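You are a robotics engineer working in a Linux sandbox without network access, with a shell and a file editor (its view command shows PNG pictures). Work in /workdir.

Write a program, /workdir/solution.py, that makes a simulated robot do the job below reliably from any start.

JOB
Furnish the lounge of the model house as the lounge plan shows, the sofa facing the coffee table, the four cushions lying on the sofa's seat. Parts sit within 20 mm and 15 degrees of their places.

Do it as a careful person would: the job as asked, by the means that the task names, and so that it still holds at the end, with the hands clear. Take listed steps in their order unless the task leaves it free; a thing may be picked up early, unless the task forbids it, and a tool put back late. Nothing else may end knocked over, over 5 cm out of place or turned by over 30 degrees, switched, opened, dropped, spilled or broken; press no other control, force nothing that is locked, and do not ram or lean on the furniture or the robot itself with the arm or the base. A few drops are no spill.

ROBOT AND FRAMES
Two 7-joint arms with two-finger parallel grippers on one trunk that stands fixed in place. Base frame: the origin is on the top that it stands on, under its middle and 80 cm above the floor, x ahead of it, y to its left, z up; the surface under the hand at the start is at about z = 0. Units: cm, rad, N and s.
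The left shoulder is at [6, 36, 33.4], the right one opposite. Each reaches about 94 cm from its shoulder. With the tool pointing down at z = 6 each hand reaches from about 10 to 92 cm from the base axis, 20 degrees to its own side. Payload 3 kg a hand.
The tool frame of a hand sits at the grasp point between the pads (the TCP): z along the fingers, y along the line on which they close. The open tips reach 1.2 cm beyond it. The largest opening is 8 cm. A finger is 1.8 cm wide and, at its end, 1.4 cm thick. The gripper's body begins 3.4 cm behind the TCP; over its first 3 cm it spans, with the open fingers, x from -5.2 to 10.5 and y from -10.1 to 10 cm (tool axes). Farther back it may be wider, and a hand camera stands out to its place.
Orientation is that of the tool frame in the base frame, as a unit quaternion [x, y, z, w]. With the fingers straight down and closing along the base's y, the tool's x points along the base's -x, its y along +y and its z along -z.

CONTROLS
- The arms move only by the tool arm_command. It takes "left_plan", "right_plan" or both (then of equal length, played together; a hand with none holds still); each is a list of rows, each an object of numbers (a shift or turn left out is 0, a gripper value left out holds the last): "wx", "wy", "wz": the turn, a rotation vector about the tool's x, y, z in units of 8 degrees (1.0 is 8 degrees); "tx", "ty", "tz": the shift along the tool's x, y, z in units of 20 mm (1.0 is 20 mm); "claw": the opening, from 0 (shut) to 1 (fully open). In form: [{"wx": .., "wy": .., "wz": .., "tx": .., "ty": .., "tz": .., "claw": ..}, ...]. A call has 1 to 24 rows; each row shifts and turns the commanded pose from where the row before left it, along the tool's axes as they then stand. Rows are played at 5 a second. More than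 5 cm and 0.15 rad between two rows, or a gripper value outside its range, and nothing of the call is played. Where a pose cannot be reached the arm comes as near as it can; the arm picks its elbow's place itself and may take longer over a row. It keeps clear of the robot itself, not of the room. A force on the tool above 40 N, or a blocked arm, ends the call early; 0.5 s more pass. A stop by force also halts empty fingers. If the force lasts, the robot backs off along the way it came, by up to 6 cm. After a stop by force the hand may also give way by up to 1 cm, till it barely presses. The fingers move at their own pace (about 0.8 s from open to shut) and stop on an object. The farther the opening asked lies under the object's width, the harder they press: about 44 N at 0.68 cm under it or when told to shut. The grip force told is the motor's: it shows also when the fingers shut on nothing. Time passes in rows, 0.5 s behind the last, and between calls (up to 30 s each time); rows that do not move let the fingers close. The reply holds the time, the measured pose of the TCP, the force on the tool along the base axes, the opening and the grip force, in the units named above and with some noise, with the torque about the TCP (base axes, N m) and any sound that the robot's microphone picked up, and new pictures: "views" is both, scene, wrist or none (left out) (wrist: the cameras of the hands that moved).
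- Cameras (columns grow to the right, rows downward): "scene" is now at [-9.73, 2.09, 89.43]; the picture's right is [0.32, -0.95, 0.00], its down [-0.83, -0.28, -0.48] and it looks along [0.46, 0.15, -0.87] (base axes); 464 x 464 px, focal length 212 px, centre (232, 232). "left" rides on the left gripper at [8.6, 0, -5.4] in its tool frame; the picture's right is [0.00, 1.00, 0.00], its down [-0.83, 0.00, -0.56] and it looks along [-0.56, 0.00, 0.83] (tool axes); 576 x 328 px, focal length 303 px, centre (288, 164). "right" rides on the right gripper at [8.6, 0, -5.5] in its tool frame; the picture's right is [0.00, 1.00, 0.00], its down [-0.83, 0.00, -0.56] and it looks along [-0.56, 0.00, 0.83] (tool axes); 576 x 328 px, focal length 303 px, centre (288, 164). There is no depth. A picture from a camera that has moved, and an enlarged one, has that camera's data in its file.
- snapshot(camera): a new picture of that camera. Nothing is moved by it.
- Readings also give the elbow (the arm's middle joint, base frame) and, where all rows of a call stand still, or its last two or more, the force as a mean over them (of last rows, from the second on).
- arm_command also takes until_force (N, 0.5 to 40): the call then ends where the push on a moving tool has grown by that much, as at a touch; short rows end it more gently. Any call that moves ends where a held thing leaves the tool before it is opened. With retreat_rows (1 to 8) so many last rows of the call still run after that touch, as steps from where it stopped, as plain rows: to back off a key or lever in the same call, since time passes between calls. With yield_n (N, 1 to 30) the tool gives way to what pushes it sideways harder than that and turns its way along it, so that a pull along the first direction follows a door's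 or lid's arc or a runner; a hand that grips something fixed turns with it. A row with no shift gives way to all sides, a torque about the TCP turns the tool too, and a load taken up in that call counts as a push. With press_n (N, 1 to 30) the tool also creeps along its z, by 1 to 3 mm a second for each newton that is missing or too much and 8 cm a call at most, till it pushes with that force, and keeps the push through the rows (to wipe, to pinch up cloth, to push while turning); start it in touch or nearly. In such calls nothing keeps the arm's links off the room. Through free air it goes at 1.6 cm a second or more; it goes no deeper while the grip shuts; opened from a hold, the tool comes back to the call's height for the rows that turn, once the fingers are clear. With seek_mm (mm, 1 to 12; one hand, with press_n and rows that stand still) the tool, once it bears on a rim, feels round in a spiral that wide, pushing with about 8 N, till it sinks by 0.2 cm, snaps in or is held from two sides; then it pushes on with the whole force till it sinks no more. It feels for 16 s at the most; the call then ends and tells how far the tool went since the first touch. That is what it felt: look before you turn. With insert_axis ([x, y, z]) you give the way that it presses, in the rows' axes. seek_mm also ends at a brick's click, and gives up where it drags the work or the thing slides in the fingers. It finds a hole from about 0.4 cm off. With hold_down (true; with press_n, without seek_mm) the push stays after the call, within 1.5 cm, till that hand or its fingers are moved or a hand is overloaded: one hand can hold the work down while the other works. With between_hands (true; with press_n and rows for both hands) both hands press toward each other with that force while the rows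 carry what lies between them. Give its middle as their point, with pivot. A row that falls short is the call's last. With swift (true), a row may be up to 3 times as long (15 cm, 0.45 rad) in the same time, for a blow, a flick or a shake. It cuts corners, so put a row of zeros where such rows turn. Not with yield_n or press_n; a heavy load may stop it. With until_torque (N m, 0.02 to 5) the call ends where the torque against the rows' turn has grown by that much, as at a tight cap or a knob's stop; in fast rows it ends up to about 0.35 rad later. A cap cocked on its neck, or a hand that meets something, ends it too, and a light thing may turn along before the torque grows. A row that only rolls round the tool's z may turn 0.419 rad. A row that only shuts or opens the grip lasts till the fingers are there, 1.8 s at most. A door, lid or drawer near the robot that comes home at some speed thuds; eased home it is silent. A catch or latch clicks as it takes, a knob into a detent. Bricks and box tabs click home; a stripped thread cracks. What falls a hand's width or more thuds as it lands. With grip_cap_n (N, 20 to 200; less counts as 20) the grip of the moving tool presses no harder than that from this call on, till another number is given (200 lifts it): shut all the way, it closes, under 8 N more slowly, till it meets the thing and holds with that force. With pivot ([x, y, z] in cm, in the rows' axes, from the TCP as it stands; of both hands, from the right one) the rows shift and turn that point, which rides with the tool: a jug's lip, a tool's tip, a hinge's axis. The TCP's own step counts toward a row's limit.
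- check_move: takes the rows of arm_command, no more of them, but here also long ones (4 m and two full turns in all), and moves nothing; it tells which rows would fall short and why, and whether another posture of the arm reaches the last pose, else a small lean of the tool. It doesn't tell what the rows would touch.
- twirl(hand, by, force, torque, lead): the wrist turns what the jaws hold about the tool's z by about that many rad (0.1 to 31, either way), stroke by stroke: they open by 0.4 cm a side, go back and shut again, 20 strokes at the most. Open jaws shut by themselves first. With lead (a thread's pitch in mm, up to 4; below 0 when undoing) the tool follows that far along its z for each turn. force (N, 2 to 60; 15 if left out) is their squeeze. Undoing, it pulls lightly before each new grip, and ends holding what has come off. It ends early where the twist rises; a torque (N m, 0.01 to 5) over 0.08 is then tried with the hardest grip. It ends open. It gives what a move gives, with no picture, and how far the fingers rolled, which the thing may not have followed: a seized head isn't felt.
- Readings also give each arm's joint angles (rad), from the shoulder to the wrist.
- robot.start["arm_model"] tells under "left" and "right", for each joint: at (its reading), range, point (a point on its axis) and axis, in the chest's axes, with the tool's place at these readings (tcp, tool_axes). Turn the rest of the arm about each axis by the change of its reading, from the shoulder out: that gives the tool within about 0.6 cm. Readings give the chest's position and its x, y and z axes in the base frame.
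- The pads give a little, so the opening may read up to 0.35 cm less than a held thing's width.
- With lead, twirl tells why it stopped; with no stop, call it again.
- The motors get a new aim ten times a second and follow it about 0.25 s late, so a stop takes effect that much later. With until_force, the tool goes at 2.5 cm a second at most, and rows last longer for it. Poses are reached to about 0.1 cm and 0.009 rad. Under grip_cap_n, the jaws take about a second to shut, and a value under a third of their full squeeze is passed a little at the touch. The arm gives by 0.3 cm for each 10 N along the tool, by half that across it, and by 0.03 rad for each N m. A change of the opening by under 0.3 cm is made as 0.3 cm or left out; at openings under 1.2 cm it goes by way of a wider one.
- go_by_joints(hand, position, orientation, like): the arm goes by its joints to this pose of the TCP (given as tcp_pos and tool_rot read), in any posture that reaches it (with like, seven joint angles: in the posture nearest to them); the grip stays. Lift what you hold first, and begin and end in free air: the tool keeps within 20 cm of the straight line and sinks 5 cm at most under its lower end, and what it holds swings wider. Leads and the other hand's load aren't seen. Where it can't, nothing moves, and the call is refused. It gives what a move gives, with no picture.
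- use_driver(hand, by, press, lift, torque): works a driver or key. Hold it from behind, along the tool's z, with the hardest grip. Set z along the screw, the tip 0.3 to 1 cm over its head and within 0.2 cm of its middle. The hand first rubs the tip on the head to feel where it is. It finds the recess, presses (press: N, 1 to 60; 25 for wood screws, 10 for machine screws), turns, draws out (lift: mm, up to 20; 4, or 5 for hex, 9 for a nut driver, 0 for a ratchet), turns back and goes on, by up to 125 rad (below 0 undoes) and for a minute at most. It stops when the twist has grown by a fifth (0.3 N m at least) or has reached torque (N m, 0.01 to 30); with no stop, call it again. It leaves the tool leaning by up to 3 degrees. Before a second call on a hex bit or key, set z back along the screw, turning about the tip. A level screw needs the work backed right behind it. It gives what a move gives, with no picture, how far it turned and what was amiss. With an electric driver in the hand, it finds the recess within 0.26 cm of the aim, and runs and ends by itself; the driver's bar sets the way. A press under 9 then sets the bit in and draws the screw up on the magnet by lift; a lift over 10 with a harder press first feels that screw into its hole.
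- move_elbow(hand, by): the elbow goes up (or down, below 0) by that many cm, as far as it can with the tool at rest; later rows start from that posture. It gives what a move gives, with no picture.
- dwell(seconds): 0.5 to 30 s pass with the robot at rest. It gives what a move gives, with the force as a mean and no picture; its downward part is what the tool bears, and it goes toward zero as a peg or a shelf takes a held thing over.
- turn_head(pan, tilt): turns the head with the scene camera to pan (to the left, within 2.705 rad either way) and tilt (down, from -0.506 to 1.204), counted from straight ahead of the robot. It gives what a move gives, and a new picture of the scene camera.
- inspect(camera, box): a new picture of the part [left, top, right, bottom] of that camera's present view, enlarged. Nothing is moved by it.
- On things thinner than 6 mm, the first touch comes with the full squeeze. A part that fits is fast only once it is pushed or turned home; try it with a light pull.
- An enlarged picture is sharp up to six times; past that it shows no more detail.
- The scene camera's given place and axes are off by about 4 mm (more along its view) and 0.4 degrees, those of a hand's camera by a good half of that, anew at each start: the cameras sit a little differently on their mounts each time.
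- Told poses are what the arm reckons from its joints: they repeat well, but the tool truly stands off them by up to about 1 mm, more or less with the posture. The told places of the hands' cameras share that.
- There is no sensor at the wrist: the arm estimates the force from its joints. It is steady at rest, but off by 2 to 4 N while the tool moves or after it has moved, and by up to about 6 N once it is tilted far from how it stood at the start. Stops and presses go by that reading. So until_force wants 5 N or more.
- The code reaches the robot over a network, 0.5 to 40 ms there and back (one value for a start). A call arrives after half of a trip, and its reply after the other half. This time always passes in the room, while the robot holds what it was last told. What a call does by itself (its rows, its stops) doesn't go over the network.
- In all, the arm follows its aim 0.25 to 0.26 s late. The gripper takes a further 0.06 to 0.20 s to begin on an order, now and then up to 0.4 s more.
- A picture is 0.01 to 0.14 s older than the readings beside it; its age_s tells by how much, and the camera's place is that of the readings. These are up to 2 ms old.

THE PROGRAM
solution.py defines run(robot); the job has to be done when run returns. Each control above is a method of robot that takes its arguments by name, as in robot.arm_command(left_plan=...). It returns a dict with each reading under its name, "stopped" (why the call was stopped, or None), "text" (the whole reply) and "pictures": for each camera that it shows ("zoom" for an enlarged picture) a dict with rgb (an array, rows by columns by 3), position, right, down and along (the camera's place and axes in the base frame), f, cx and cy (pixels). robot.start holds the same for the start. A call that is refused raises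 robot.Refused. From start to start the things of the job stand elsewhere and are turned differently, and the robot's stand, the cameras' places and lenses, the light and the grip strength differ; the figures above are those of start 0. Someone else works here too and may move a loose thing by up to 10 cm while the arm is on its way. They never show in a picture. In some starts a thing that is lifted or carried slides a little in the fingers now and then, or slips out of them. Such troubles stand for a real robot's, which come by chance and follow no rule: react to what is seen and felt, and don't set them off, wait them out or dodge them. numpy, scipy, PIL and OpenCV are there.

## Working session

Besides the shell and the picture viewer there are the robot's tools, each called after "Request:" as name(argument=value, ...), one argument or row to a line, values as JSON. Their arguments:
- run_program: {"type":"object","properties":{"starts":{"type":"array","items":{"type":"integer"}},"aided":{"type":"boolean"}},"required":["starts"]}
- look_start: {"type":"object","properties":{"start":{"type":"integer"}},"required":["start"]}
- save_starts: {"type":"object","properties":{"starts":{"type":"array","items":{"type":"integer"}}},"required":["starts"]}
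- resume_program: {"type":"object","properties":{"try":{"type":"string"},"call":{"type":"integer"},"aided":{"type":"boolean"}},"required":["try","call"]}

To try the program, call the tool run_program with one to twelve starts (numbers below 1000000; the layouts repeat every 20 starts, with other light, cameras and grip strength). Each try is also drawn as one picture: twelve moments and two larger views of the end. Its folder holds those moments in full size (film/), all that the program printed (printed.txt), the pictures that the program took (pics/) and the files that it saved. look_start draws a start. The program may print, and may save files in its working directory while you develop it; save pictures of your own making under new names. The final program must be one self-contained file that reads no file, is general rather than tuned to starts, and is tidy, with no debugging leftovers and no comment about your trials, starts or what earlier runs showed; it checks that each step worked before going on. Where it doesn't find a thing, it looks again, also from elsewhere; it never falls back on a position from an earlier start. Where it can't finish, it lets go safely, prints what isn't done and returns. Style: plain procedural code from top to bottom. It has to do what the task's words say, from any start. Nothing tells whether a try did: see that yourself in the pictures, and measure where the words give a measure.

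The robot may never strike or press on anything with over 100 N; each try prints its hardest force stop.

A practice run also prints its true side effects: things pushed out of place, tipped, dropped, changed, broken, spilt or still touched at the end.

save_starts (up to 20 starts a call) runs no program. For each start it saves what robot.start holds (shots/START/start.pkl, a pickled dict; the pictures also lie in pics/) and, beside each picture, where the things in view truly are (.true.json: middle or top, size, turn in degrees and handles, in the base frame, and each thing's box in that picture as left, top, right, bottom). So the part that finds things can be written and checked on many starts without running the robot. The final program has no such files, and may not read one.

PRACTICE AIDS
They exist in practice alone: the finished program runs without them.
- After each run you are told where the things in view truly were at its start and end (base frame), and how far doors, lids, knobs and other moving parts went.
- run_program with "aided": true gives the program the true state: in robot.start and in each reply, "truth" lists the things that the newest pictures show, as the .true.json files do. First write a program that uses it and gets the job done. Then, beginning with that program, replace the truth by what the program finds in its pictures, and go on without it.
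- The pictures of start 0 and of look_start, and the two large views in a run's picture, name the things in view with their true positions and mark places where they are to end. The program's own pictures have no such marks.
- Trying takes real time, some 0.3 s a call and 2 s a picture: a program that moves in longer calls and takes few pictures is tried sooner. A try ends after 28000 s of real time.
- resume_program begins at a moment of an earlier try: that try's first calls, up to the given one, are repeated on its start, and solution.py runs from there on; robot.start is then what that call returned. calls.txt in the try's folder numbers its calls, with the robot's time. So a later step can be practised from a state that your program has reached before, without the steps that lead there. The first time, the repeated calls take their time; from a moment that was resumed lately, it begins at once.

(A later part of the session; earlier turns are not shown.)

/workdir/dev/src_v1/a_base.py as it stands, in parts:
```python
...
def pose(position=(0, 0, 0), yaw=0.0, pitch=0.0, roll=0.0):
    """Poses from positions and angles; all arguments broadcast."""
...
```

Request:
run_program(
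  starts=[12,4,10,16,9,11,18,0],
  aided=true,
)

```text
start 12: the program ran to its end; ended at 1725 s after 1630 calls; force stops 0; side effects: none; picture: runs/015_start12/film.png
truly, at the start (base frame, cm): miniature grey sofa middle [30.0, 28.0, 3.2], turned 0.0 degrees; miniature console table middle [34.5, -13.7, 1.9], turned -85.0 degrees; miniature floor lamp middle [41.7, -32.1, 4.2], turned 156.0 degrees; miniature coffee table middle [39.3, -22.0, 1.1], turned -25.0 degrees; miniature box tree middle [59.7, 16.3, 12.8], turned -90.0 degrees; model house middle [45.0, 26.0, 20.6], turned -90.0 degrees; miniature log middle [58.7, 17.0, 4.4], turned -90.0 degrees; miniature log middle [58.9, 17.8, 4.7], turned -90.0 degrees; miniature log middle [59.0, 18.5, 4.4], turned -90.0 degrees; miniature log middle [59.0, 16.5, 3.4], turned -90.0 degrees; miniature log middle [58.7, 18.4, 3.5], turned -90.0 degrees; miniature log middle [58.7, 17.7, 3.4], turned -90.0 degrees; miniature log middle [58.9, 19.0, 3.4], turned -90.0 degrees; keep box lid middle [65.5, -35.0, 5.9], turned to -0.0 degrees (shut 0.0, open 105.0); resin armchair print middle [48.5, -46.1, 2.2], turned 0.0 degrees; curing box door middle [51.0, -69.6, 15.2], turned to 0.0 degrees (shut 0.0, open 115.0)
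truly, at the end (base frame, cm): miniature grey sofa middle [44.2, 15.6, 3.2], turned -90.0 degrees; miniature cushion middle [46.7, 8.9, 1.6], turned -175.0 degrees; miniature cushion middle [41.9, 16.9, 3.7], turned 90.0 degrees; miniature cushion middle [46.1, 17.1, 3.7], turned 0.0 degrees; miniature cushion middle [38.5, 16.9, 3.7], turned -90.0 degrees; miniature console table middle [43.9, 9.5, 3.1], turned -90.0 degrees; miniature potted palm middle [47.5, 9.4, 6.0], turned -82.0 degrees; miniature floor lamp middle [54.3, 9.2, 5.4], turned -89.0 degrees; miniature coffee table middle [44.0, 24.1, 2.3], turned 89.0 degrees; engraver hood middle [38.9, 93.0, 26.3], turned to -0.0 degrees (shut 0.0, open 135.0); curing box door middle [51.0, -69.6, 15.2], turned to 0.0 degrees (shut 0.0, open 115.0); grey paint pot lid middle [39.5, -65.0, 5.4], turned -90.0 degrees; right work clamp middle [46.8, 84.8, 12.0], turned to 90.0 degrees (shut 0.0, open 90.0)
truly, parts that move: keep box lid turns from 0 (shut) to 105 (open) degrees: -0 at the start, -0 to -0 on the way, -0 at the end; curing box door turns from 0 (shut) to 115 (open) degrees: 0 at the start, 0 to 0 on the way, 0 at the end; engraver hood turns from 0 (shut) to 135 (open) degrees: -0 at the start, -0 to -0 on the way, -0 at the end; right work clamp turns from 0 (shut) to 90 (open) degrees: 90 at the start, 90 to 90 on the way, 90 at the end; miniature lamp switch slides from 0 (shut) to 4 (open) mm: 0 at the start, 0 to 0 on the way, 0 at the end
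Not done: coffee table, back blue cushion

start 4: the program ran to its end; ended at 1156 s after 899 calls; force stops 3, the hardest at 54 N; side effects: none; picture: runs/015_start4/film.png
truly, at the start (base frame, cm): miniature grey sofa middle [30.0, 28.0, 3.2], turned 0.0 degrees; miniature console table middle [35.0, -16.2, 1.9], turned -92.0 degrees; miniature floor lamp middle [42.4, -25.6, 4.2], turned 79.0 degrees; miniature coffee table middle [35.1, -21.5, 1.1], turned -90.0 degrees; keep box lid middle [65.5, -35.0, 5.9], turned to -0.0 degrees (shut 0.0, open 105.0); wooden keep box middle [66.0, -35.0, 2.8], turned -90.0 degrees; floor veneer strip middle [52.0, -35.7, 0.1], turned 2.0 degrees; floor veneer strip middle [52.0, -32.5, 0.1], turned 0.0 degrees; resin armchair print middle [48.5, -46.1, 2.2], turned 0.0 degrees; sanding block middle [66.0, -48.5, 1.5], turned 0.0 degrees; miniature armchair middle [48.0, -24.5, 1.8], turned -10.0 degrees; model house middle [45.0, 26.0, 20.6], turned -90.0 degrees; steel drip tray middle [48.5, -49.6, 0.6], turned -90.0 degrees; resin footstool print middle [48.5, -53.6, 1.5], turned 0.0 degrees; miniature rug middle [62.4, -18.8, 0.1], its own corners [[55.4, -13.4, 0.1], [55.3, -23.2, 0.1], [69.2, -24.0, 0.1], [69.3, -14.2, 0.1]], 100% lying open; soft dusting brush middle [37.5, -39.6, 0.5], turned -1.0 degrees
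truly, at the end (base frame, cm): miniature grey sofa middle [44.1, 15.7, 3.2], turned -90.0 degrees; miniature cushion middle [49.9, 17.2, 3.7], turned -90.0 degrees; miniature cushion middle [42.0, 17.4, 3.7], turned -90.0 degrees; miniature cushion middle [46.2, 17.2, 3.7], turned 90.0 degrees; miniature cushion middle [38.4, 17.2, 3.7], turned 0.0 degrees; miniature console table middle [43.4, 9.5, 3.1], turned -89.0 degrees; miniature potted palm middle [46.8, 9.7, 6.0], turned -86.0 degrees; miniature coffee table middle [44.0, 24.3, 2.3], turned -90.0 degrees; curing box door middle [51.0, -69.6, 15.2], turned to 0.0 degrees (shut 0.0, open 115.0); engraver hood middle [38.9, 93.0, 26.3], turned to -0.0 degrees (shut 0.0, open 135.0); grey paint pot lid middle [39.5, -65.0, 5.4], turned -90.0 degrees; right work clamp middle [46.8, 84.8, 12.0], turned to 90.0 degrees (shut 0.0, open 90.0)
truly, parts that move: keep box lid turns from 0 (shut) to 105 (open) degrees: -0 at the start, -0 to -0 on the way, -0 at the end; curing box door turns from 0 (shut) to 115 (open) degrees: 0 at the start, 0 to 0 on the way, 0 at the end; engraver hood turns from 0 (shut) to 135 (open) degrees: -0 at the start, -0 to -0 on the way, -0 at the end; right work clamp turns from 0 (shut) to 90 (open) degrees: 90 at the start, 90 to 90 on the way, 90 at the end; miniature lamp switch slides from 0 (shut) to 4 (open) mm: 0 at the start, 0 to 0 on the way, 0 at the end
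Not done: lamp

start 10: the program ran to its end; ended at 582 s after 418 calls; force stops 0; side effects: none; picture: runs/015_start10/film.png
truly, at the start (base frame, cm): miniature grey sofa middle [30.0, 48.0, 3.2], turned 0.0 degrees; miniature console table middle [36.4, 6.0, 1.9], turned -98.0 degrees; miniature potted palm middle [45.5, -14.7, 0.7], turned 99.0 degrees; miniature floor lamp middle [33.6, -3.6, 4.2], turned -12.0 degrees; miniature coffee table middle [39.1, -2.2, 1.1], turned 8.0 degrees; miniature box tree middle [59.7, 36.3, 12.8], turned -90.0 degrees; model house middle [45.0, 46.0, 20.6], turned -90.0 degrees; miniature log middle [58.9, 37.8, 4.7], turned -90.0 degrees; miniature log middle [58.7, 37.0, 4.4], turned -90.0 degrees; miniature log middle [59.0, 38.5, 4.4], turned -90.0 degrees; miniature log middle [58.7, 38.4, 3.5], turned -90.0 degrees; miniature log middle [59.0, 36.5, 3.4], turned -90.0 degrees; miniature log middle [58.9, 39.0, 3.4], turned -90.0 degrees; miniature armchair middle [48.0, -4.5, 1.8], turned -10.0 degrees; miniature armchair middle [47.5, 3.5, 1.8], turned 5.0 degrees; keep box lid middle [65.6, -15.0, 5.9], turned to -0.0 degrees (shut 0.0, open 105.0)
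truly, at the end (base frame, cm): miniature grey sofa middle [44.1, 35.7, 3.2], turned -91.0 degrees; miniature cushion middle [49.8, 37.1, 3.7], turned 179.0 degrees; miniature cushion middle [42.0, 37.1, 3.7], turned -1.0 degrees; miniature cushion middle [46.0, 37.1, 3.7], turned 0.0 degrees; miniature cushion middle [38.3, 37.1, 3.7], turned -1.0 degrees; miniature console table middle [43.9, 29.5, 3.1], turned -90.0 degrees; miniature potted palm middle [47.4, 29.4, 6.0], turned -79.0 degrees; miniature floor lamp middle [54.2, 29.1, 5.4], turned -93.0 degrees; miniature coffee table middle [43.9, 44.1, 2.3], turned 90.0 degrees; curing box door middle [51.0, -49.6, 15.2], turned to 0.0 degrees (shut 0.0, open 115.0); miniature dining chair middle [39.0, 60.8, 3.5], turned -90.0 degrees; miniature dining chair middle [42.4, 61.0, 3.5], turned -90.0 degrees
truly, parts that move: keep box lid turns from 0 (shut) to 105 (open) degrees: -0 at the start, -0 to -0 on the way, -0 at the end; curing box door turns from 0 (shut) to 115 (open) degrees: 0 at the start, 0 to 0 on the way, 0 at the end; miniature lamp switch slides from 0 (shut) to 4 (open) mm: 0 at the start, 0 to 0 on the way, -0 at the end
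The lounge is furnished as the plan shows.

start 16: the program ran to its end; ended at 723 s after 614 calls; force stops 0; side effects: none; picture: runs/015_start16/film.png
truly, at the start (base frame, cm): miniature grey sofa middle [30.0, 28.0, 3.2], turned 0.0 degrees; miniature console table middle [36.6, -15.0, 1.9], turned -89.0 degrees; miniature floor lamp middle [41.5, -33.1, 4.2], turned 6.0 degrees; miniature coffee table middle [38.7, -22.5, 1.1], turned 17.0 degrees; miniature box tree middle [59.7, 16.3, 12.8], turned -90.0 degrees; keep box lid middle [65.5, -35.0, 5.9], turned to -0.0 degrees (shut 0.0, open 105.0); miniature armchair middle [48.0, -24.5, 1.8], turned -10.0 degrees; floor veneer strip middle [52.0, -32.5, 0.1], turned 0.0 degrees; miniature log middle [58.9, 17.8, 4.7], turned -90.0 degrees; miniature log middle [58.7, 17.0, 4.4], turned -90.0 degrees; floor veneer strip middle [52.0, -35.7, 0.1], turned 2.0 degrees; miniature log middle [59.0, 18.5, 4.4], turned -90.0 degrees; miniature armchair middle [47.5, -16.5, 1.8], turned 5.0 degrees; miniature log middle [58.7, 18.4, 3.5], turned -90.0 degrees; model house middle [45.0, 26.0, 20.6], turned -90.0 degrees; miniature log middle [58.9, 19.0, 3.4], turned -90.0 degrees
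truly, at the end (base frame, cm): miniature grey sofa middle [44.1, 15.8, 3.2], turned -90.0 degrees; miniature cushion middle [49.8, 17.3, 3.7], turned -89.0 degrees; miniature cushion middle [41.9, 17.2, 3.7], turned -89.0 degrees; miniature cushion middle [46.0, 17.3, 3.7], turned 90.0 degrees; miniature cushion middle [38.3, 17.2, 3.7], turned 180.0 degrees; miniature console table middle [43.9, 9.6, 3.1], turned -90.0 degrees; miniature potted palm middle [47.4, 9.7, 6.0], turned -86.0 degrees; miniature floor lamp middle [41.5, -33.1, 4.2], turned 6.0 degrees; miniature coffee table middle [44.0, 24.2, 2.3], turned 90.0 degrees; engraver hood middle [38.9, 93.0, 26.3], turned to -0.0 degrees (shut 0.0, open 135.0); curing box door middle [51.0, -69.6, 15.2], turned to 0.0 degrees (shut 0.0, open 115.0); grey paint pot lid middle [39.5, -65.0, 5.4], turned -90.0 degrees; right work clamp middle [46.8, 84.8, 12.0], turned to 90.0 degrees (shut 0.0, open 90.0)
truly, parts that move: keep box lid turns from 0 (shut) to 105 (open) degrees: -0 at the start, -0 to -0 on the way, -0 at the end; engraver hood turns from 0 (shut) to 135 (open) degrees: -0 at the start, -0 to -0 on the way, -0 at the end; right work clamp turns from 0 (shut) to 90 (open) degrees: 90 at the start, 90 to 90 on the way, 90 at the end; curing box door turns from 0 (shut) to 115 (open) degrees: 0 at the start, 0 to 0 on the way, 0 at the end; miniature lamp switch slides from 0 (shut) to 4 (open) mm: 0 at the start, 0 to 0 on the way, 0 at the end
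Not done: lamp

start 9: the program ran to its end; ended at 1028 s after 860 calls; force stops 0; side effects: none; picture: runs/015_start9/film.png
truly, at the start (base frame, cm): miniature grey sofa middle [25.0, 53.0, 3.2], turned 0.0 degrees; miniature console table middle [30.8, 10.3, 1.9], turned -94.0 degrees; miniature floor lamp middle [20.6, 12.0, 4.2], turned 78.0 degrees; miniature coffee table middle [33.4, 2.3, 1.1], turned 84.0 degrees; keep box lid middle [60.6, -10.0, 5.9], turned to -0.0 degrees (shut 0.0, open 105.0); miniature rug middle [57.4, 6.2, 0.1], its own corners [[50.4, 11.6, 0.1], [50.3, 1.8, 0.1], [64.2, 1.0, 0.1], [64.3, 10.8, 0.1]], 100% lying open; miniature box tree middle [54.7, 41.3, 12.8], turned -90.0 degrees; miniature armchair middle [42.5, 8.5, 1.8], turned 5.0 degrees; model house middle [40.0, 51.0, 20.6], turned -90.0 degrees; miniature armchair middle [43.0, 0.5, 1.8], turned -10.0 degrees; wooden keep box middle [61.0, -10.0, 2.8], turned -90.0 degrees; miniature dining table middle [37.8, 69.4, 3.4], turned -90.0 degrees; floor veneer strip middle [47.0, -7.5, 0.1], turned 0.0 degrees; miniature dining chair middle [40.9, 65.9, 3.5], turned -91.0 degrees; miniature dining chair middle [37.4, 66.0, 3.5], turned -90.0 degrees; miniature dining chair middle [34.0, 65.8, 3.5], turned -90.0 degrees
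truly, at the end (base frame, cm): miniature grey sofa middle [39.0, 41.0, 3.2], turned -91.0 degrees; miniature cushion middle [33.1, 42.2, 3.7], turned -179.0 degrees; miniature cushion middle [41.0, 42.4, 3.7], turned -90.0 degrees; miniature cushion middle [44.9, 42.5, 3.7], turned -90.0 degrees; miniature console table middle [38.8, 34.7, 3.1], turned -90.0 degrees; miniature potted palm middle [42.3, 34.7, 6.0], turned -88.0 degrees; miniature floor lamp middle [49.1, 34.3, 5.4], turned -92.0 degrees; miniature coffee table middle [39.0, 49.3, 2.3], turned 90.0 degrees; curing box door middle [46.0, -44.6, 15.2], turned to 0.0 degrees (shut 0.0, open 115.0); miniature dining table middle [37.8, 69.4, 3.4], turned -90.0 degrees; miniature dining chair middle [34.0, 65.8, 3.5], turned -90.0 degrees; miniature dining chair middle [37.4, 66.0, 3.5], turned -90.0 degrees; miniature dining chair middle [40.9, 65.9, 3.5], turned -91.0 degrees
truly, parts that move: keep box lid turns from 0 (shut) to 105 (open) degrees: -0 at the start, -0 to -0 on the way, -0 at the end; curing box door turns from 0 (shut) to 115 (open) degrees: 0 at the start, 0 to 0 on the way, 0 at the end; miniature lamp switch slides from 0 (shut) to 4 (open) mm: 0 at the start, 0 to 0 on the way, 0 at the end
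Not done: front grey cushion

start 11: the program ran to its end; ended at 898 s after 758 calls; force stops 0; side effects: none; picture: runs/015_start11/film.png
truly, at the start (base frame, cm): miniature grey sofa middle [25.0, 58.0, 3.2], turned 0.0 degrees; miniature console table middle [29.5, 15.3, 1.9], turned -105.0 degrees; miniature floor lamp middle [34.5, -5.3, 4.2], turned -74.0 degrees; miniature coffee table middle [35.0, 5.5, 1.1], turned -80.0 degrees; miniature box tree middle [54.7, 46.3, 12.8], turned -90.0 degrees; model house middle [40.0, 56.0, 20.6], turned -90.0 degrees; miniature log middle [53.9, 47.8, 4.7], turned -90.0 degrees; miniature log middle [53.7, 47.0, 4.4], turned -90.0 degrees; miniature log middle [54.0, 48.5, 4.4], turned -90.0 degrees; miniature log middle [53.7, 48.4, 3.5], turned -90.0 degrees; miniature log middle [53.9, 49.0, 3.4], turned -90.0 degrees; miniature log middle [54.0, 46.5, 3.4], turned -90.0 degrees; keep box lid middle [60.6, -5.0, 5.9], turned to -0.0 degrees (shut 0.0, open 105.0); wooden keep box middle [61.0, -5.0, 2.8], turned -90.0 degrees; miniature dining chair middle [40.9, 70.9, 3.5], turned -91.0 degrees; miniature rug middle [57.4, 11.2, 0.1], its own corners [[50.4, 16.6, 0.1], [50.3, 6.8, 0.1], [64.2, 6.0, 0.1], [64.3, 15.8, 0.1]], 100% lying open
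truly, at the end (base frame, cm): miniature grey sofa middle [39.2, 45.9, 3.2], turned -91.0 degrees; miniature cushion middle [33.3, 47.5, 3.7], turned 0.0 degrees; miniature cushion middle [36.9, 47.5, 3.7], turned -180.0 degrees; miniature cushion middle [40.8, 47.3, 3.7], turned 89.0 degrees; miniature cushion middle [44.9, 47.3, 3.7], turned 89.0 degrees; miniature console table middle [39.0, 39.7, 3.1], turned -90.0 degrees; miniature potted palm middle [42.4, 39.9, 6.0], turned -88.0 degrees; miniature floor lamp middle [34.5, -5.3, 4.2], turned -74.0 degrees; miniature coffee table middle [39.0, 54.3, 2.3], turned -90.0 degrees; curing box door middle [46.0, -39.6, 15.2], turned to 0.0 degrees (shut 0.0, open 115.0); miniature box tree middle [54.7, 46.3, 12.8], turned -90.0 degrees; model house middle [40.0, 56.0, 20.6], turned -90.0 degrees; miniature dining chair middle [34.0, 70.8, 3.5], turned -90.0 degrees; miniature dining chair middle [37.4, 71.0, 3.5], turned -90.0 degrees
truly, parts that move: keep box lid turns from 0 (shut) to 105 (open) degrees: -0 at the start, -0 to -0 on the way, -0 at the end; curing box door turns from 0 (shut) to 115 (open) degrees: 0 at the start, 0 to 0 on the way, 0 at the end; miniature lamp switch slides from 0 (shut) to 4 (open) mm: 0 at the start, 0 to 0 on the way, 0 at the end; curing box start button slides from 0 (shut) to 3 (open) mm: -0 at the start, -0 to -0 on the way, -0 at the end; curing time dial turns from -60 (shut) to 60 (open) degrees: -60 at the start, -60 to -60 on the way, -60 at the end; curing turntable turns from 0 (shut) to 360 (open) degrees: -0 at the start, -0 to -0 on the way, -0 at the end
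Not done: lamp

start 18: the program ran to its end; ended at 594 s after 440 calls; force stops 0; side effects: none; picture: runs/015_start18/film.png
truly, at the start (base frame, cm): miniature grey sofa middle [30.0, 68.0, 3.2], turned 0.0 degrees; miniature console table middle [35.8, 24.7, 1.9], turned -85.0 degrees; miniature floor lamp middle [46.4, 9.5, 4.2], turned -177.0 degrees; miniature coffee table middle [33.3, 18.5, 1.1], turned -89.0 degrees; miniature box tree middle [59.7, 56.3, 12.8], turned -90.0 degrees; model house middle [45.0, 66.0, 20.6], turned -90.0 degrees; miniature log middle [58.9, 57.8, 4.7], turned -90.0 degrees; miniature log middle [58.7, 57.0, 4.4], turned -90.0 degrees; miniature log middle [59.0, 58.5, 4.4], turned -90.0 degrees; miniature log middle [58.7, 58.4, 3.5], turned -90.0 degrees; miniature log middle [59.0, 56.5, 3.4], turned -90.0 degrees; miniature log middle [58.9, 59.0, 3.4], turned -90.0 degrees; keep box lid middle [65.6, 5.0, 5.9], turned to -0.0 degrees (shut 0.0, open 105.0); miniature armchair middle [48.0, 15.5, 1.8], turned -10.0 degrees; resin armchair print middle [48.5, -6.1, 2.2], turned 0.0 degrees; miniature dining chair middle [39.0, 80.8, 3.5], turned -90.0 degrees
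truly, at the end (base frame, cm): miniature grey sofa middle [44.2, 55.8, 3.2], turned -90.0 degrees; miniature cushion middle [38.1, 57.2, 3.7], turned 91.0 degrees; miniature cushion middle [42.1, 57.2, 3.7], turned -89.0 degrees; miniature cushion middle [46.2, 57.2, 3.7], turned 0.0 degrees; miniature cushion middle [49.9, 57.3, 3.7], turned -90.0 degrees; miniature console table middle [43.9, 49.6, 3.1], turned -90.0 degrees; miniature potted palm middle [47.3, 49.7, 6.0], turned -84.0 degrees; miniature floor lamp middle [54.3, 49.2, 5.4], turned -84.0 degrees; miniature coffee table middle [44.0, 64.2, 2.3], turned -90.0 degrees; miniature box tree middle [59.7, 56.3, 12.8], turned -90.0 degrees
truly, parts that move: keep box lid turns from 0 (shut) to 105 (open) degrees: -0 at the start, -0 to -0 on the way, -0 at the end; curing box door turns from 0 (shut) to 115 (open) degrees: 0 at the start, 0 to 0 on the way, 0 at the end; miniature lamp switch slides from 0 (shut) to 4 (open) mm: -0 at the start, -0 to -0 on the way, 0 at the end
The lounge is furnished as the plan shows.

start 0: the program ran to its end; ended at 484 s after 353 calls; force stops 0; side effects: none; picture: runs/015_start0/film.png
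truly, at the start (base frame, cm): miniature grey sofa middle [30.0, 48.0, 3.2], turned 0.0 degrees; miniature console table middle [37.3, 5.3, 1.9], turned -90.0 degrees; miniature floor lamp middle [33.0, -1.8, 4.2], turned -157.0 degrees; miniature coffee table middle [39.2, -7.4, 1.1], turned 11.0 degrees; keep box lid middle [65.6, -15.0, 5.9], turned to -0.0 degrees (shut 0.0, open 105.0); wooden keep box middle [66.0, -15.0, 2.8], turned -90.0 degrees; miniature box tree middle [59.7, 36.3, 12.8], turned -90.0 degrees; miniature rug middle [62.4, 1.2, 0.1], its own corners [[55.4, 6.7, 0.1], [55.3, -3.2, 0.1], [69.2, -4.0, 0.1], [69.3, 5.8, 0.1]], 100% lying open; floor veneer strip middle [52.3, -11.7, 0.1], turned 4.0 degrees; miniature armchair middle [48.0, -4.5, 1.8], turned -10.0 degrees; floor veneer strip middle [52.0, -15.7, 0.1], turned 2.0 degrees; model house middle [45.0, 46.0, 20.6], turned -90.0 degrees; sanding block middle [66.0, -28.5, 1.5], turned 0.0 degrees; miniature armchair middle [47.5, 3.5, 1.8], turned 5.0 degrees; resin armchair print middle [48.5, -26.1, 2.2], turned 0.0 degrees; miniature log middle [58.9, 37.8, 4.7], turned -90.0 degrees
truly, at the end (base frame, cm): miniature grey sofa middle [44.4, 35.8, 3.2], turned -90.0 degrees; miniature cushion middle [49.8, 37.2, 3.7], turned 1.0 degrees; miniature cushion middle [42.2, 37.2, 3.7], turned 90.0 degrees; miniature cushion middle [46.2, 37.1, 3.7], turned -180.0 degrees; miniature cushion middle [38.2, 37.3, 3.7], turned 90.0 degrees; miniature console table middle [44.1, 29.6, 3.1], turned -90.0 degrees; miniature potted palm middle [47.6, 29.7, 6.0], turned -83.0 degrees; miniature floor lamp middle [54.0, 29.3, 5.4], turned -89.0 degrees; miniature coffee table middle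 [43.8, 44.2, 2.3], turned 90.0 degrees; curing box door middle [51.0, -49.6, 15.2], turned to 0.0 degrees (shut 0.0, open 115.0); miniature dining chair middle [39.0, 60.8, 3.5], turned -90.0 degrees; miniature dining chair middle [42.4, 61.0, 3.5], turned -90.0 degrees
truly, parts that move: keep box lid turns from 0 (shut) to 105 (open) degrees: -0 at the start, -0 to -0 on the way, -0 at the end; curing box door turns from 0 (shut) to 115 (open) degrees: 0 at the start, 0 to 0 on the way, 0 at the end; miniature lamp switch slides from 0 (shut) to 4 (open) mm: 0 at the start, 0 to 0 on the way, 0 at the end
The lounge is furnished as the plan shows.
```

```bash
cd /workdir
for s in 16 11; do echo == $s; grep -n -i "lamp" runs/015_start$s/log.txt | cut -c1-170 | head -24; done; echo == 4;  head -60 runs/015_start4/log.txt | cut -c1-200
```

```text
== 16
6:[ 21]    search floor lamp 0.73 err [7.43, -15.75, -3.62] yaw 84 lean 99/0; 0.73
12:[ 31]    search floor lamp 0.55 err [-17.76, -8.92, -2.59] yaw -20 lean 82/0; 0.54
18:[ 41]    search floor lamp 0.50; 0.49
25:[ 51]    search floor lamp 0.60 err [7.42, -12.73, -2.85] yaw 85 lean 85/0; 0.58
26:[ 51]  plan lamp direct/via [373.3, 376.5] NONE
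27:[ 51] MOVED lamp False t=81 clock 61
29:[ 61]    search floor lamp 0.60 err [7.41, -13.07, -2.92] yaw -87 lean 83/0; 0.60
30:[ 61]  plan lamp direct/via [373.2, 378.1] NONE
31:[ 61] MOVED lamp False t=89 clock 69
33:[ 71]    search floor lamp 0.61 err [7.44, -13.39, -2.74] yaw -88 lean 84/0; 0.59
34:[ 71]  plan lamp direct/via [373.1, 376.3] NONE
35:[ 71] MOVED lamp False t=98 clock 77
37:[ 81]    search floor lamp 0.61 err [7.38, -12.8, -2.83] yaw -89 lean 85/0; 0.59
38:[ 81]  plan lamp direct/via [373.3, 376.9] NONE
39:[ 81] MOVED lamp False t=107 clock 86
41:[ 91]    search floor lamp 0.62 err [7.44, -13.1, -2.84] yaw 84 lean 85/0; 0.59
42:[ 91]  plan lamp direct/via [373.2, 378.3] NONE
43:[ 91] MOVED lamp False t=115 clock 93
170:[410]    search floor lamp 0.61 err [7.44, -13.17, -2.82] yaw 83 lean 84/0; 0.59
171:[410]  plan lamp direct/via [373.2, 381.9] NONE
172:[410] MOVED lamp False t=567 clock 537
174:[420]    search floor lamp 0.60 err [7.44, -13.09, -2.81] yaw -86 lean 84/0; 0.60
175:[420]  plan lamp direct/via [373.1, 378.7] NONE
176:[420] MOVED lamp False t=578 clock 546
== 11
6:[ 19]    search floor lamp 0.70 err [9.13, -9.37, -3.37] yaw 1 lean 98/0; 0.68
13:[ 29]    search floor lamp 0.55 err [-16.13, -1.44, -2.54] yaw 92 lean 85/0; 0.51
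19:[ 39]    search floor lamp 0.50; 0.47
26:[ 52]    search floor lamp 0.59 err [9.51, -8.58, -2.9] yaw -25 lean 87/0; 0.58
27:[ 52]  plan lamp direct/via [235.3, 142.2] NONE
28:[ 52] MOVED lamp False t=88 clock 60
30:[ 62]    search floor lamp 0.59 err [9.52, -8.57, -2.63] yaw -23 lean 87/0; 0.59
31:[ 62]  plan lamp direct/via [372.7, 379.7] NONE
32:[ 62] MOVED lamp False t=97 clock 68
34:[ 72]    search floor lamp 0.60 err [9.52, -8.53, -2.75] yaw -26 lean 85/0; 0.59
35:[ 72]  plan lamp direct/via [372.5, 381.3] NONE
36:[ 72] MOVED lamp False t=105 clock 76
38:[ 82]    search floor lamp 0.58 err [9.52, -8.53, -2.8] yaw -24 lean 86/0; 0.58
39:[ 82]  plan lamp direct/via [372.6, 378.9] NONE
40:[ 82] MOVED lamp False t=113 clock 83
42:[ 92]    search floor lamp 0.59 err [9.52, -8.8, -2.77] yaw -6 lean 83/0; 0.58
43:[ 92]  plan lamp direct/via [372.4, 376.8] NONE
44:[ 92] MOVED lamp False t=122 clock 91
182:[476]    search floor lamp 0.57 err [9.55, -10.91, -2.52] yaw -26 lean 89/0; 0.57
183:[476]  plan lamp direct/via [372.9, 381.1] NONE
184:[476] MOVED lamp False t=639 clock 608
186:[486]    search floor lamp 0.57 err [9.48, -10.65, -2.8] yaw -5 lean 84/0; 0.56
187:[486]  plan lamp direct/via [372.5, 376.6] NONE
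188:[486] MOVED lamp False t=650 clock 617
== 4
[  4] calib left [0.04, -0.11, 0.25] True
[  6] calib right [0.09, 0.04, -0.36] True
[  8] calib left [0.03, -0.11, 0.22] True
[  9] house [44.65, 26.05, 0.0] 0.05
[ 21]  scan [46.7, -22.9, 0.0] 1 0 views [4, 5, 6, 7]
[ 21]    search floor lamp 0.61 err [-3.8, -9.92, -3.79] yaw -78 lean 96/0; 0.60
[ 21]    search grey sofa 0.62; 0.53
[ 21]    search coffee table 0.93 err [-0.07, 0.14, -0.1] yaw 1 lean 0/0; 0.58
[ 21]    search console table 0.91 err [-0.05, 0.11, -0.14] yaw -1 lean 0/0; 0.62
[ 21]    search cushion 0.74 err [-0.19, 0.04, 0.06] yaw -0 lean 0/0 tint 0.05; 0.60; 0.59; 0.57; 0.53
[ 31]  scan [25.7, -23.0, 0.0] 1 0 views [8, 9, 10, 11]
[ 31]    search floor lamp 0.59 err [-9.34, -9.86, -3.75] yaw -84 lean 98/0; 0.57
[ 31]    search coffee table 0.93 err [-0.07, 0.04, -0.07] yaw 0 lean 0/0; 0.56
[ 31]    search console table 0.79 err [-0.02, 0.03, -0.18] yaw -0 lean 0/0; 0.61
[ 31]    search cushion 0.83 err [-0.03, 0.17, 0.0] yaw 1 lean 0/0 tint 0.19; 0.82 err [-0.12, 0.15, -0.02] yaw -1 lean 0/0 tint 0.20; 0.71 err [-0.15, -0.04, 0.06] yaw 0 lean 0/0 tint 0.05; 0.71 err 
[ 31]    search potted palm 0.51 err [-0.53, 0.74, -0.15] yaw -73 lean 74/0; 0.50
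[ 41]  scan [36.7, 16.0, 1.2] 1 0 views [12, 13, 14, 15]
[ 41]    search floor lamp 0.54 err [-13.43, 49.32, -1.35] yaw 118 lean 82/0; 0.52
[ 41]    search grey sofa 0.87 err [-0.13, 0.2, 0.0] yaw -0 lean 0/0; 0.84
[ 41]    search coffee table 0.58; 0.56
[ 41]    search console table 0.64; 0.62
[ 41]    search cushion 0.54; 0.54; 0.53; 0.53; 0.52
[ 41] house [44.99, 25.96, 0.0] -0.12
[ 51]  scan [38.6, -39.1, 0.8] 2.0 0 views [16, 17, 18, 19]
[ 51]    search floor lamp 0.63 err [-4.65, -10.19, -3.23] yaw 93 lean 93/0; 0.60
[ 52]  plan lamp direct/via [6.7, 12.7] right pick [38.5, -32.8, 1.7] yaw 77 lean 45 drop [46.5, -1.9, 8.4] yaw 60 lean 48
[ 55]   glance lamp #20 0.61 err [-4.71, -10.22, -3.23] yaw 94 lean 93/2 
[ 58]    STOP arm_command stopped in row 5 (right hand): the force on the tool passed its limit at 40 N (the readings are from after the stop); the commanded pose is now the measured one w [8.01, 3.18
[ 58]   lower stop 2.20 F [-3.2, 2.3, 0.0]
[ 62]   pick FAILED w 8.01
[ 62] MOVED lamp False t=103 clock 78
[ 72]  scan [37.1, -39.4, 1.2] 2.0 0 views [21, 22, 23, 24]
[ 72]    search floor lamp 0.63 err [-4.52, -10.21, -3.25] yaw 93 lean 93/0; 0.62
[ 73]  plan lamp direct/via [6.6, 12.5] right pick [38.6, -32.8, 1.7] yaw 77 lean 45 drop [46.5, -1.8, 8.4] yaw 60 lean 48
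[ 76]   glance lamp #25 0.61 err [-4.72, -10.26, -3.25] yaw 92 lean 93/3 
[ 79]    STOP arm_command stopped in row 5 (right hand): the force on the tool changed by as much as was asked; the commanded pose now lies on the row's line, as far along as the tool got w [8.01, 3.0
[ 79]   lower stop 2.34 F [-3.1, 1.7, -3.1]
[ 83]   pick FAILED w 8.01
[ 83] MOVED lamp False t=124 clock 101
[ 93]  scan [37.0, -39.4, 1.1] 2.0 0 views [26, 27, 28, 29]
[ 93]    search floor lamp 0.62 err [-4.94, -10.2, -3.24] yaw 88 lean 91/0; 0.61
[ 94]  plan lamp direct/via [6.8, 13.0] right pick [38.3, -32.9, 1.8] yaw 75 lean 44 drop [46.5, -1.9, 8.4] yaw 60 lean 48
[ 97]   glance lamp #30 0.62 err [-4.53, -10.25, -3.24] yaw 89 lean 91/0 
[100]    STOP arm_command stopped in row 5 (right hand): the force on the tool passed its limit at 54 N (the readings are from after the stop); the commanded pose is now the measured one w [8.01, 3.08
[100]   lower stop 1.85 F [-2.0, 2.8, 0.1]
[104]   pick FAILED w 7.98
[104] MOVED lamp False t=146 clock 124
[114]  scan [37.0, -39.4, 1.1] 2.0 0 views [31, 32, 33, 34]
[114]    search floor lamp 0.63 err [-4.72, -10.2, -3.2] yaw 91 lean 93/0; 0.62
[115]  plan lamp direct/via [6.7, 12.6] right pick [38.4, -32.8, 1.7] yaw 76 lean 45 drop [46.5, -1.8, 8.4] yaw 60 lean 48
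[118]   glance lamp #35 0.62 err [-4.87, -10.13, -3.2] yaw 92 lean 93/3 
[121]    STOP arm_command stopped in row 5 (right hand): the force on the tool passed its limit at 45 N (the readings are from after the stop); the commanded pose is now the measured one w [8.01, 3.18
[121]   lower stop 2.13 F [-3.9, 3.2, 0.2]
[125]   pick FAILED w 8.01
[125] MOVED lamp False t=168 clock 148
[135]  scan [36.9, -39.4, 1.2] 2.0 0 views [36, 37, 38, 39]
[135]    search floor lamp 0.63 err [-4.61, -10.2, -3.18] yaw 92 lean 93/0; 0.62
[136]  plan lamp direct/via [6.7, 12.7] right pick [38.5, -32.8, 1.7] yaw 76 lean 45 drop [46.5, -1.8, 8.4] yaw 60 lean 48
[139]   glance lamp #40 0.62 err [-4.75, -10.12, -3.18] yaw 92 lean 93/3 
[142]    STOP arm_command stopped in row 5 (right hand): the force on the tool changed by as much as was asked; the commanded pose now lies on the row's line, as far along as the tool got w [8.01, 3.1
```

```bash
cd /workdir && cat > dev/brief.sh <<'E'
#!/bin/bash
# brief view of a log: dev/brief.sh RUNDIR [from] [to]
grep -v "as much as was asked\|calib\|  carry True\|pick ok" $1/log.txt | sed 's/ the commanded pose.*//; s/search //; s/miniature //' | awk -v a=${2:-0} -v b=${3:-99999} '{n=substr($0,2,index($0,"]")-2)+0; if(n>=a&&n<=b) print}' | cut -c1-${W:-190}
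E
chmod +x dev/brief.sh; W=260 dev/brief.sh runs/015_start12 0 45;  dev/brief.sh runs/015_start12 46 520 | grep -v "lower stop\|inhand\| scan" | head -90
```

```text
[  9] house [44.9, 25.88, 0.0] 0.0
[ 21]  scan [46.9, -23.1, 0.0] 1 0 views [4, 5, 6, 7]
[ 21]    floor lamp 0.66 err [-0.03, -0.07, -0.15] yaw -1 lean 0/0; 0.55
[ 21]    grey sofa 0.64; 0.55
[ 21]    coffee table 0.88 err [-0.07, -0.08, -0.2] yaw -0 lean 0/0; 0.53
[ 21]    console table 0.88 err [-0.1, -0.09, -0.22] yaw 0 lean 0/0; 0.52
[ 21]    cushion 0.56; 0.56; 0.55; 0.53; 0.53
[ 31]  scan [25.9, -23.1, 0.0] 1 0 views [8, 9, 10, 11]
[ 31]    floor lamp 0.57 err [-18.4, -4.92, -2.45] yaw -133 lean 82/0; 0.54
[ 31]    coffee table 0.83 err [-0.0, -0.08, -0.05] yaw -1 lean 0/0; 0.58
[ 31]    console table 0.66 err [-0.04, -0.08, -0.03] yaw 1 lean 0/0; 0.50
[ 31]    cushion 0.88 err [-0.03, -0.04, 0.04] yaw 0 lean 0/0 tint 0.20; 0.80 err [-0.01, -0.15, 0.13] yaw -1 lean 0/0 tint 0.05; 0.80 err [-0.06, -0.13, 0.15] yaw -1 lean 0/0 tint 0.05; 0.75 err [-0.04, -0.09, -0.05] yaw -0 lean 0/11 tint 0.22; 0.57
[ 31]    potted palm 0.61 err [-0.05, -0.04, -0.19] yaw -3 lean 0/0; 0.59
[ 41]  scan [36.9, 15.9, 1.2] 1 0 views [12, 13, 14, 15]
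[ 41]    floor lamp 0.50; 0.50
[ 41]    grey sofa 0.88 err [-0.08, 0.13, 0.02] yaw 0 lean 0/0; 0.77
[ 41]    coffee table 0.60; 0.55
[ 41]    console table 0.61; 0.60
[ 41]    cushion 0.55; 0.54; 0.53; 0.52; 0.50
[ 41] house [45.02, 25.89, 0.0] -0.08
[ 51]    floor lamp 0.71 err [-0.07, -0.02, -0.02] yaw -3 lean 0/0; 0.45
[ 52]  plan lamp direct/via [1.4, 4.4] right pick [41.7, -32.1, 7.2] yaw -27 lean 0 drop [54.2, 9.1, 8.4] yaw 90 lean 0
[ 55]   glance lamp #20 0.77 err [-0.12, 0.06, -0.02] yaw -1 lean 0/0 
[ 73]   glance lamp #22 0.79 err [0.07, -0.06, -0.05] yaw 1 lean 0/0 
[ 73] MOVED lamp True t=113 clock 98
[ 86]    grey sofa 0.87 err [0.03, -0.2, -0.02] yaw 0 lean 0/0; 0.78
[ 89]  plan sofa direct/via [0.8, 3.8] right pick [30.0, 27.8, 3.1] yaw 90 lean 0 drop [44.0, 15.7, 3.1] yaw -0 lean 0
[ 93]   glance sofa #27 0.92 err [0.11, -0.11, -0.02] yaw 0 lean 0/0 
[111]   glance sofa #29 0.91 err [-0.19, -0.05, -0.05] yaw 0 lean 0/0 
[111] MOVED sofa True t=165 clock 155
[121]    coffee table 0.90 err [-0.03, -0.04, -0.06] yaw -0 lean 0/0; 0.47
[123]   parked right [-0.888, -0.602, 0.084, 2.285, 0.044, 1.456, -0.309]
[124]  plan coffee table direct/via [0.8, 3.8] left pick [39.3, -22.0, 2.0] yaw -115 lean 0 drop [44.0, 24.1, 3.2] yaw -0 lean 0
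[128]   glance coffee table #34 0.72 err [-0.06, 0.02, -0.06] yaw -0 lean 0/0 
[145]   glance coffee table #36 0.76 err [-0.0, 0.01, -0.05] yaw 0 lean 0/0 
[145] MOVED coffee table True t=215 clock 206
[155]    console table 0.89 err [-0.09, 0.01, -0.02] yaw 0 lean 0/0; 0.49
[156]  plan console direct/via [5.8, 8.8] left pick [37.9, -13.4, 3.6] yaw -175 lean 0 drop [47.5, 9.5, 4.8] yaw 180 lean 0
[160]   glance console #41 0.91 err [0.06, 0.07, -0.02] yaw 0 lean 0/0 
[177]   glance console #43 0.77 err [-0.01, 0.1, -0.05] yaw -0 lean 0/0 
[177] MOVED console True t=259 clock 252
[188]    cushion 0.90 err [-0.03, 0.04, 0.18] yaw -0 lean 0/0 tint 0.39; 0.44; 0.44; 0.42; 0.40
[189]  plan back blue cushion direct/via [4.2, 7.3] left pick [26.4, -19.4, 1.5] yaw -14 lean 0 drop [49.8, 17.1, 4.6] yaw 0 lean 0
[192]   glance back blue cushion #48 0.95 err [-0.04, 0.06, 0.18] yaw -0 lean 0/0 
[200]    STOP arm_command stopped in row 7 (left hand): the held thing left the tool;
[200]   carry False w 0.0 at [47.6, 7.8, 7.8]
[205] MOVED back blue cushion False t=295 clock 292
[215]    cushion 0.19; 0.14
[225]    cushion 0.59; 0.55; 0.53; 0.53; 0.53
[237]    cushion 0.68 err [4.99, 6.56, 2.4] yaw -3 lean 0/180 tint 0.12; 0.60; 0.59; 0.59; 0.55
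[247]    cushion 0.68 err [4.97, 6.46, 2.5] yaw -3 lean 0/180 tint 0.11; 0.55; 0.50; 0.50; 0.44
[247]  plan back blue cushion direct/via [124.6, 134.9] NONE
[247] MOVED back blue cushion False t=332 clock 327
[257]    cushion 0.53; 0.52; 0.52; 0.51; 0.47
[267]    cushion 0.59; 0.57; 0.55; 0.55; 0.54
[277]    cushion 0.67 err [4.98, 6.55, 2.47] yaw -3 lean 0/180 tint 0.12; 0.57; 0.56; 0.55; 0.54
[287]    cushion 0.68 err [4.97, 6.43, 2.63] yaw -4 lean 0/180 tint 0.11; 0.63; 0.50; 0.49; 0.43
[288]  plan back blue cushion direct/via [22.6, 29.3] right pick [51.7, 15.3, 5.4] yaw 1 lean 24 drop [49.8, 17.1, 4.9] yaw 0 lean 24
[291]   glance back blue cushion #81 0.64 err [5.47, 6.12, 2.63] yaw -8 lean 0/180 
[299]   pick FAILED w 7.95
[299] MOVED back blue cushion False t=383 clock 375
[309]    cushion 0.54; 0.54; 0.54; 0.53; 0.51
[319]    cushion 0.58; 0.57; 0.55; 0.55; 0.54
[329]    cushion 0.65; 0.58; 0.57; 0.56; 0.55
[339]    cushion 0.57; 0.56; 0.54; 0.53; 0.52
[349]    cushion 0.79 err [0.03, -0.16, 0.36] yaw -1 lean 0/0 tint 0.05; 0.79 err [-0.03, -0.09, 0.48] yaw -0 lean 0/0 tint 0.05; 0.75 err [0.03, -0.02, 0.26] yaw -0 lean 0/11 tint 0.21; 0.5
[359]    cushion 0.57; 0.55; 0.55; 0.54; 0.54
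[369]    cushion 0.78 err [0.12, 0.01, 0.46] yaw -1 lean 0/0 tint 0.05; 0.76 err [0.21, -0.04, 0.51] yaw 0 lean 0/0 tint 0.05; 0.69 err [0.26, 0.09, 0.47] yaw -2 lean 0/11 tint 0.21; 0.57; 0
[382]    cushion 0.75 err [0.01, 0.4, 0.5] yaw -0 lean 0/0 tint 0.19; 0.73 err [-0.06, 0.4, 0.39] yaw -0 lean 0/0 tint 0.18; 0.62; 0.58; 0.57
[392]    cushion 0.62; 0.59; 0.58; 0.56; 0.55
[402]    cushion 0.85 err [-0.02, -0.01, 0.27] yaw -0 lean 0/0 tint 0.23; 0.83 err [-0.13, 0.08, 0.61] yaw -1 lean 0/0 tint 0.23; 0.47; 0.41; 0.41
[403]  plan back grey cushion direct/via [0.2, 3.3] left pick [21.6, -20.3, 1.6] yaw -95 lean 0 drop [46.0, 17.0, 4.6] yaw -90 lean 0
[406]   glance back grey cushion #122 0.89 err [0.0, 0.13, 0.27] yaw -0 lean 0/0 
[412]    STOP arm_command stopped in row 3 (left hand): the held thing left the tool;
[412]   carry False w 1.05 at [21.6, -20.2, 2.8]
[417] MOVED back grey cushion False t=493 clock 487
[427]    cushion 0.85 err [-0.01, -0.02, 0.22] yaw 0 lean 0/0 tint 0.23; 0.77 err [-0.14, 0.08, 0.81] yaw -1 lean 0/0 tint 0.23; 0.45; 0.41; 0.41
[428]  plan back grey cushion direct/via [0.2, 3.3] left pick [21.5, -20.3, 1.6] yaw -95 lean 0 drop [46.0, 17.0, 4.6] yaw -90 lean 0
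[431]   glance back grey cushion #127 0.90 err [0.0, 0.14, 0.22] yaw 0 lean 0/0 
[437]    STOP arm_command stopped in row 3 (left hand): the held thing left the tool;
[437]   carry False w 0.9 at [21.6, -20.1, 2.7]
[442] MOVED back grey cushion False t=520 clock 518
[452]    cushion 0.86 err [-0.02, 0.01, 0.26] yaw 1 lean 0/0 tint 0.23; 0.80 err [-0.15, 0.11, 0.62] yaw -1 lean 0/0 tint 0.23; 0.44; 0.40; 0.40
[453]  plan back grey cushion direct/via [0.2, 3.3] left pick [21.5, -20.3, 1.6] yaw -94 lean 0 drop [46.0, 17.0, 4.6] yaw -90 lean 0
[456]   glance back grey cushion #132 0.91 err [0.0, 0.15, 0.26] yaw 1 lean 0/0 
[464]    STOP arm_command stopped in row 16 (left hand): the held thing left the tool;
[464]    SOUND ['heard: thud']
[464]   carry False w 0.0 at [45.0, 13.7, 26.2]
[469] MOVED back grey cushion False t=556 clock 557
[479]    cushion 0.57; 0.57; 0.57; 0.56; 0.50
[489]    cushion 0.78 err [-0.03, -0.12, 0.13] yaw -0 lean 0/0 tint 0.19; 0.56; 0.54; 0.54; 0.53
[499]    cushion 0.88 err [0.03, -0.06, 0.18] yaw -1 lean 0/0 tint 0.24; 0.50; 0.49; 0.46; 0.30
[500]  plan back grey cushion direct/via [1.5, 4.7] left pick [36.0, 6.1, 2.7] yaw -115 lean 0 drop [46.0, 17.0, 4.6] yaw -90 lean 0
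[504]   glance back grey cushion #145 0.86 err [0.02, -0.0, 0.18] yaw -1 lean 0/0 
```

```bash
cd /workdir && W=300 dev/brief.sh runs/015_start9 0 45 | grep cushion;  dev/brief.sh runs/015_start9 46 620 | grep -v "lower stop\|inhand" | grep "cushion\|CHECK\|FELL" | head -70
```

```text
[ 19]    cushion 0.83 err [-0.01, 0.08, 0.18] yaw 0 lean 0/0 tint 0.13; 0.78 err [-0.12, 0.0, 0.02] yaw -0 lean 0/0 tint 0.02; 0.57; 0.57; 0.53
[ 29]    cushion 0.85 err [-0.13, 0.12, 0.17] yaw 0 lean 0/0 tint 0.15; 0.84 err [-0.03, 0.15, 0.1] yaw 1 lean 0/0 tint 0.13; 0.76 err [-0.05, 0.08, 0.13] yaw 0 lean 0/0 tint 0.02; 0.75 err [-0.15, 0.07, 0.07] yaw -1 lean 0/10 tint 0.02; 0.55
[ 39]    cushion 0.61; 0.55; 0.54; 0.54; 0.50
[247]    cushion 0.88 err [-0.04, 0.13, 0.18] yaw 0 lean 0/0 tint 0.18; 0.47
[250]  plan back blue cushion direct/via [7.8, 7.7] right pick [16.2, 8.2, 1.5] yaw 159 lean 0 drop [35.0, 1.2, 1.4] yaw 135 lean 0
[254]   glance back blue cushion #62 0.93 err [0.11, 0.08, 0.18] yaw 1 lean 0/0 
[271]   glance back blue cushion #64 0.88 err [0.04, 0.21, -0.0] yaw 1 lean 0/0 
[271] MOVED back blue cushion False t=393 clock 385
[282]    cushion 0.90 err [0.02, -0.0, 0.03] yaw -0 lean 0/0 tint 0.15; 0.56; 0.40
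[286]  plan back blue cushion direct/via [4.7, 7.7] left pick [34.9, 1.3, 1.4] yaw -45 lean 0 drop [44.7, 42.4, 4.6] yaw 1 lean 0
[289]   glance back blue cushion #69 0.91 err [0.12, 0.1, 0.03] yaw -0 lean 0/0 
[307]   glance back blue cushion #71 0.82 err [-0.03, 0.16, -0.0] yaw 1 lean 0/0 
[307] MOVED back blue cushion True t=443 clock 439
[318]    cushion 0.85 err [-0.08, 0.08, 0.18] yaw 0 lean 0/0 tint 0.03; 0.75 err [0.06, 0.08, 0.98] yaw 1 lean 0/0 tint 0.18; 0.29; 0.28; 0.23
[319]  plan back grey cushion direct/via [4.0, 7.0] left pick [33.7, -9.9, 1.5] yaw -14 lean 0 drop [40.9, 42.4, 4.6] yaw 1 lean 0
[322]   glance back grey cushion #76 0.90 err [0.05, 0.05, 0.18] yaw 0 lean 0/0 
[340]   glance back grey cushion #78 0.77 err [-0.04, 0.11, -0.0] yaw 1 lean 0/0 
[340] MOVED back grey cushion True t=488 clock 484
[350]    cushion 0.86 err [-0.14, 0.11, 0.14] yaw -0 lean 0/10 tint 0.04
[351]  plan front grey cushion direct/via [5.9, 9.1] left pick [16.8, 0.7, 1.8] yaw -86 lean 12 drop [36.9, 42.4, 4.8] yaw 1 lean 12
[354]   glance front grey cushion #83 0.88 err [0.04, 0.13, 0.14] yaw -2 lean 0/10 
[364] MOVED front grey cushion False t=516 clock 516
[374]    cushion 0.21
[384]    cushion 0.82 err [-0.11, 0.18, 0.26] yaw 1 lean 0/0 tint 0.13; 0.53; 0.49; 0.46; 0.45
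[397]    cushion 0.84 err [0.06, -0.02, 0.41] yaw 0 lean 0/0 tint 0.11; 0.50; 0.47; 0.45; 0.42
[407]    cushion 0.85 err [0.13, 0.04, 0.45] yaw 1 lean 0/0 tint 0.10; 0.55; 0.52; 0.51; 0.50
[417]    cushion 0.86 err [-0.01, 0.05, 0.49] yaw 1 lean 0/0 tint 0.10; 0.55; 0.53; 0.52; 0.52
[430]    cushion 0.75 err [-0.4, 0.33, 0.87] yaw 1 lean 0/0 tint 0.04; 0.69 err [3.5, 0.5, 0.55] yaw 1 lean 0/0 tint 0.21; 0.61; 0.58; 0.57
[440]    cushion 0.77 err [0.42, 0.36, 0.56] yaw 0 lean 0/0 tint 0.12; 0.55; 0.53; 0.52; 0.52
[450]    cushion 0.82 err [0.12, 0.28, 0.46] yaw 0 lean 0/0 tint 0.13; 0.54; 0.48; 0.45; 0.45
[460]    cushion 0.73 err [-0.1, 0.24, 0.48] yaw 1 lean 0/0 tint 0.04; 0.73 err [-0.25, 0.29, 0.31] yaw -0 lean 0/0 tint 0.21; 0.61; 0.60; 0.59
[470]    cushion 0.90 err [-0.05, 0.11, 0.12] yaw 0 lean 0/0 tint 0.18; 0.38
[471]  plan front blue cushion direct/via [6.8, 9.8] left pick [28.7, -9.1, 1.7] yaw -91 lean 24 drop [33.1, 42.3, 4.9] yaw 1 lean 24
[474]   glance front blue cushion #124 0.93 err [0.12, -0.01, 0.12] yaw 0 lean 0/0 
[492]   glance front blue cushion #126 0.89 err [-0.01, 0.1, -0.0] yaw 1 lean 0/0 
[492] MOVED front blue cushion True t=645 clock 652
[536]    cushion 0.71 err [-0.38, -0.09, 0.11] yaw 0 lean 0/0 tint 0.20; 0.59; 0.51; 0.47; 0.44
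[536]    cushion 0.75 err [-0.14, 0.17, -0.16] yaw 0 lean 0/0 tint 0.04; 0.52; 0.51; 0.49; 0.47
[536]    cushion 0.79 err [-0.17, -0.04, 0.15] yaw 0 lean 0/0 tint 0.23; 0.54; 0.47; 0.45; 0.44
[546]    cushion 0.21
[556]    cushion 0.54; 0.49; 0.48; 0.47; 0.43
[579]    cushion 0.56; 0.52; 0.50; 0.50; 0.49
[589]    cushion 0.57; 0.55; 0.55; 0.53; 0.51
[602]    cushion 0.77 err [-0.13, 0.14, 0.45] yaw -0 lean 0/0 tint 0.21; 0.77 err [-0.29, 0.31, 0.66] yaw 1 lean 0/0 tint 0.04; 0.69 err [3.44, 0.47, 0.54] yaw -1 lean 0/0 tint 0.21; 0.62; 0
[612]    cushion 0.55; 0.54; 0.52; 0.51; 0.51
```

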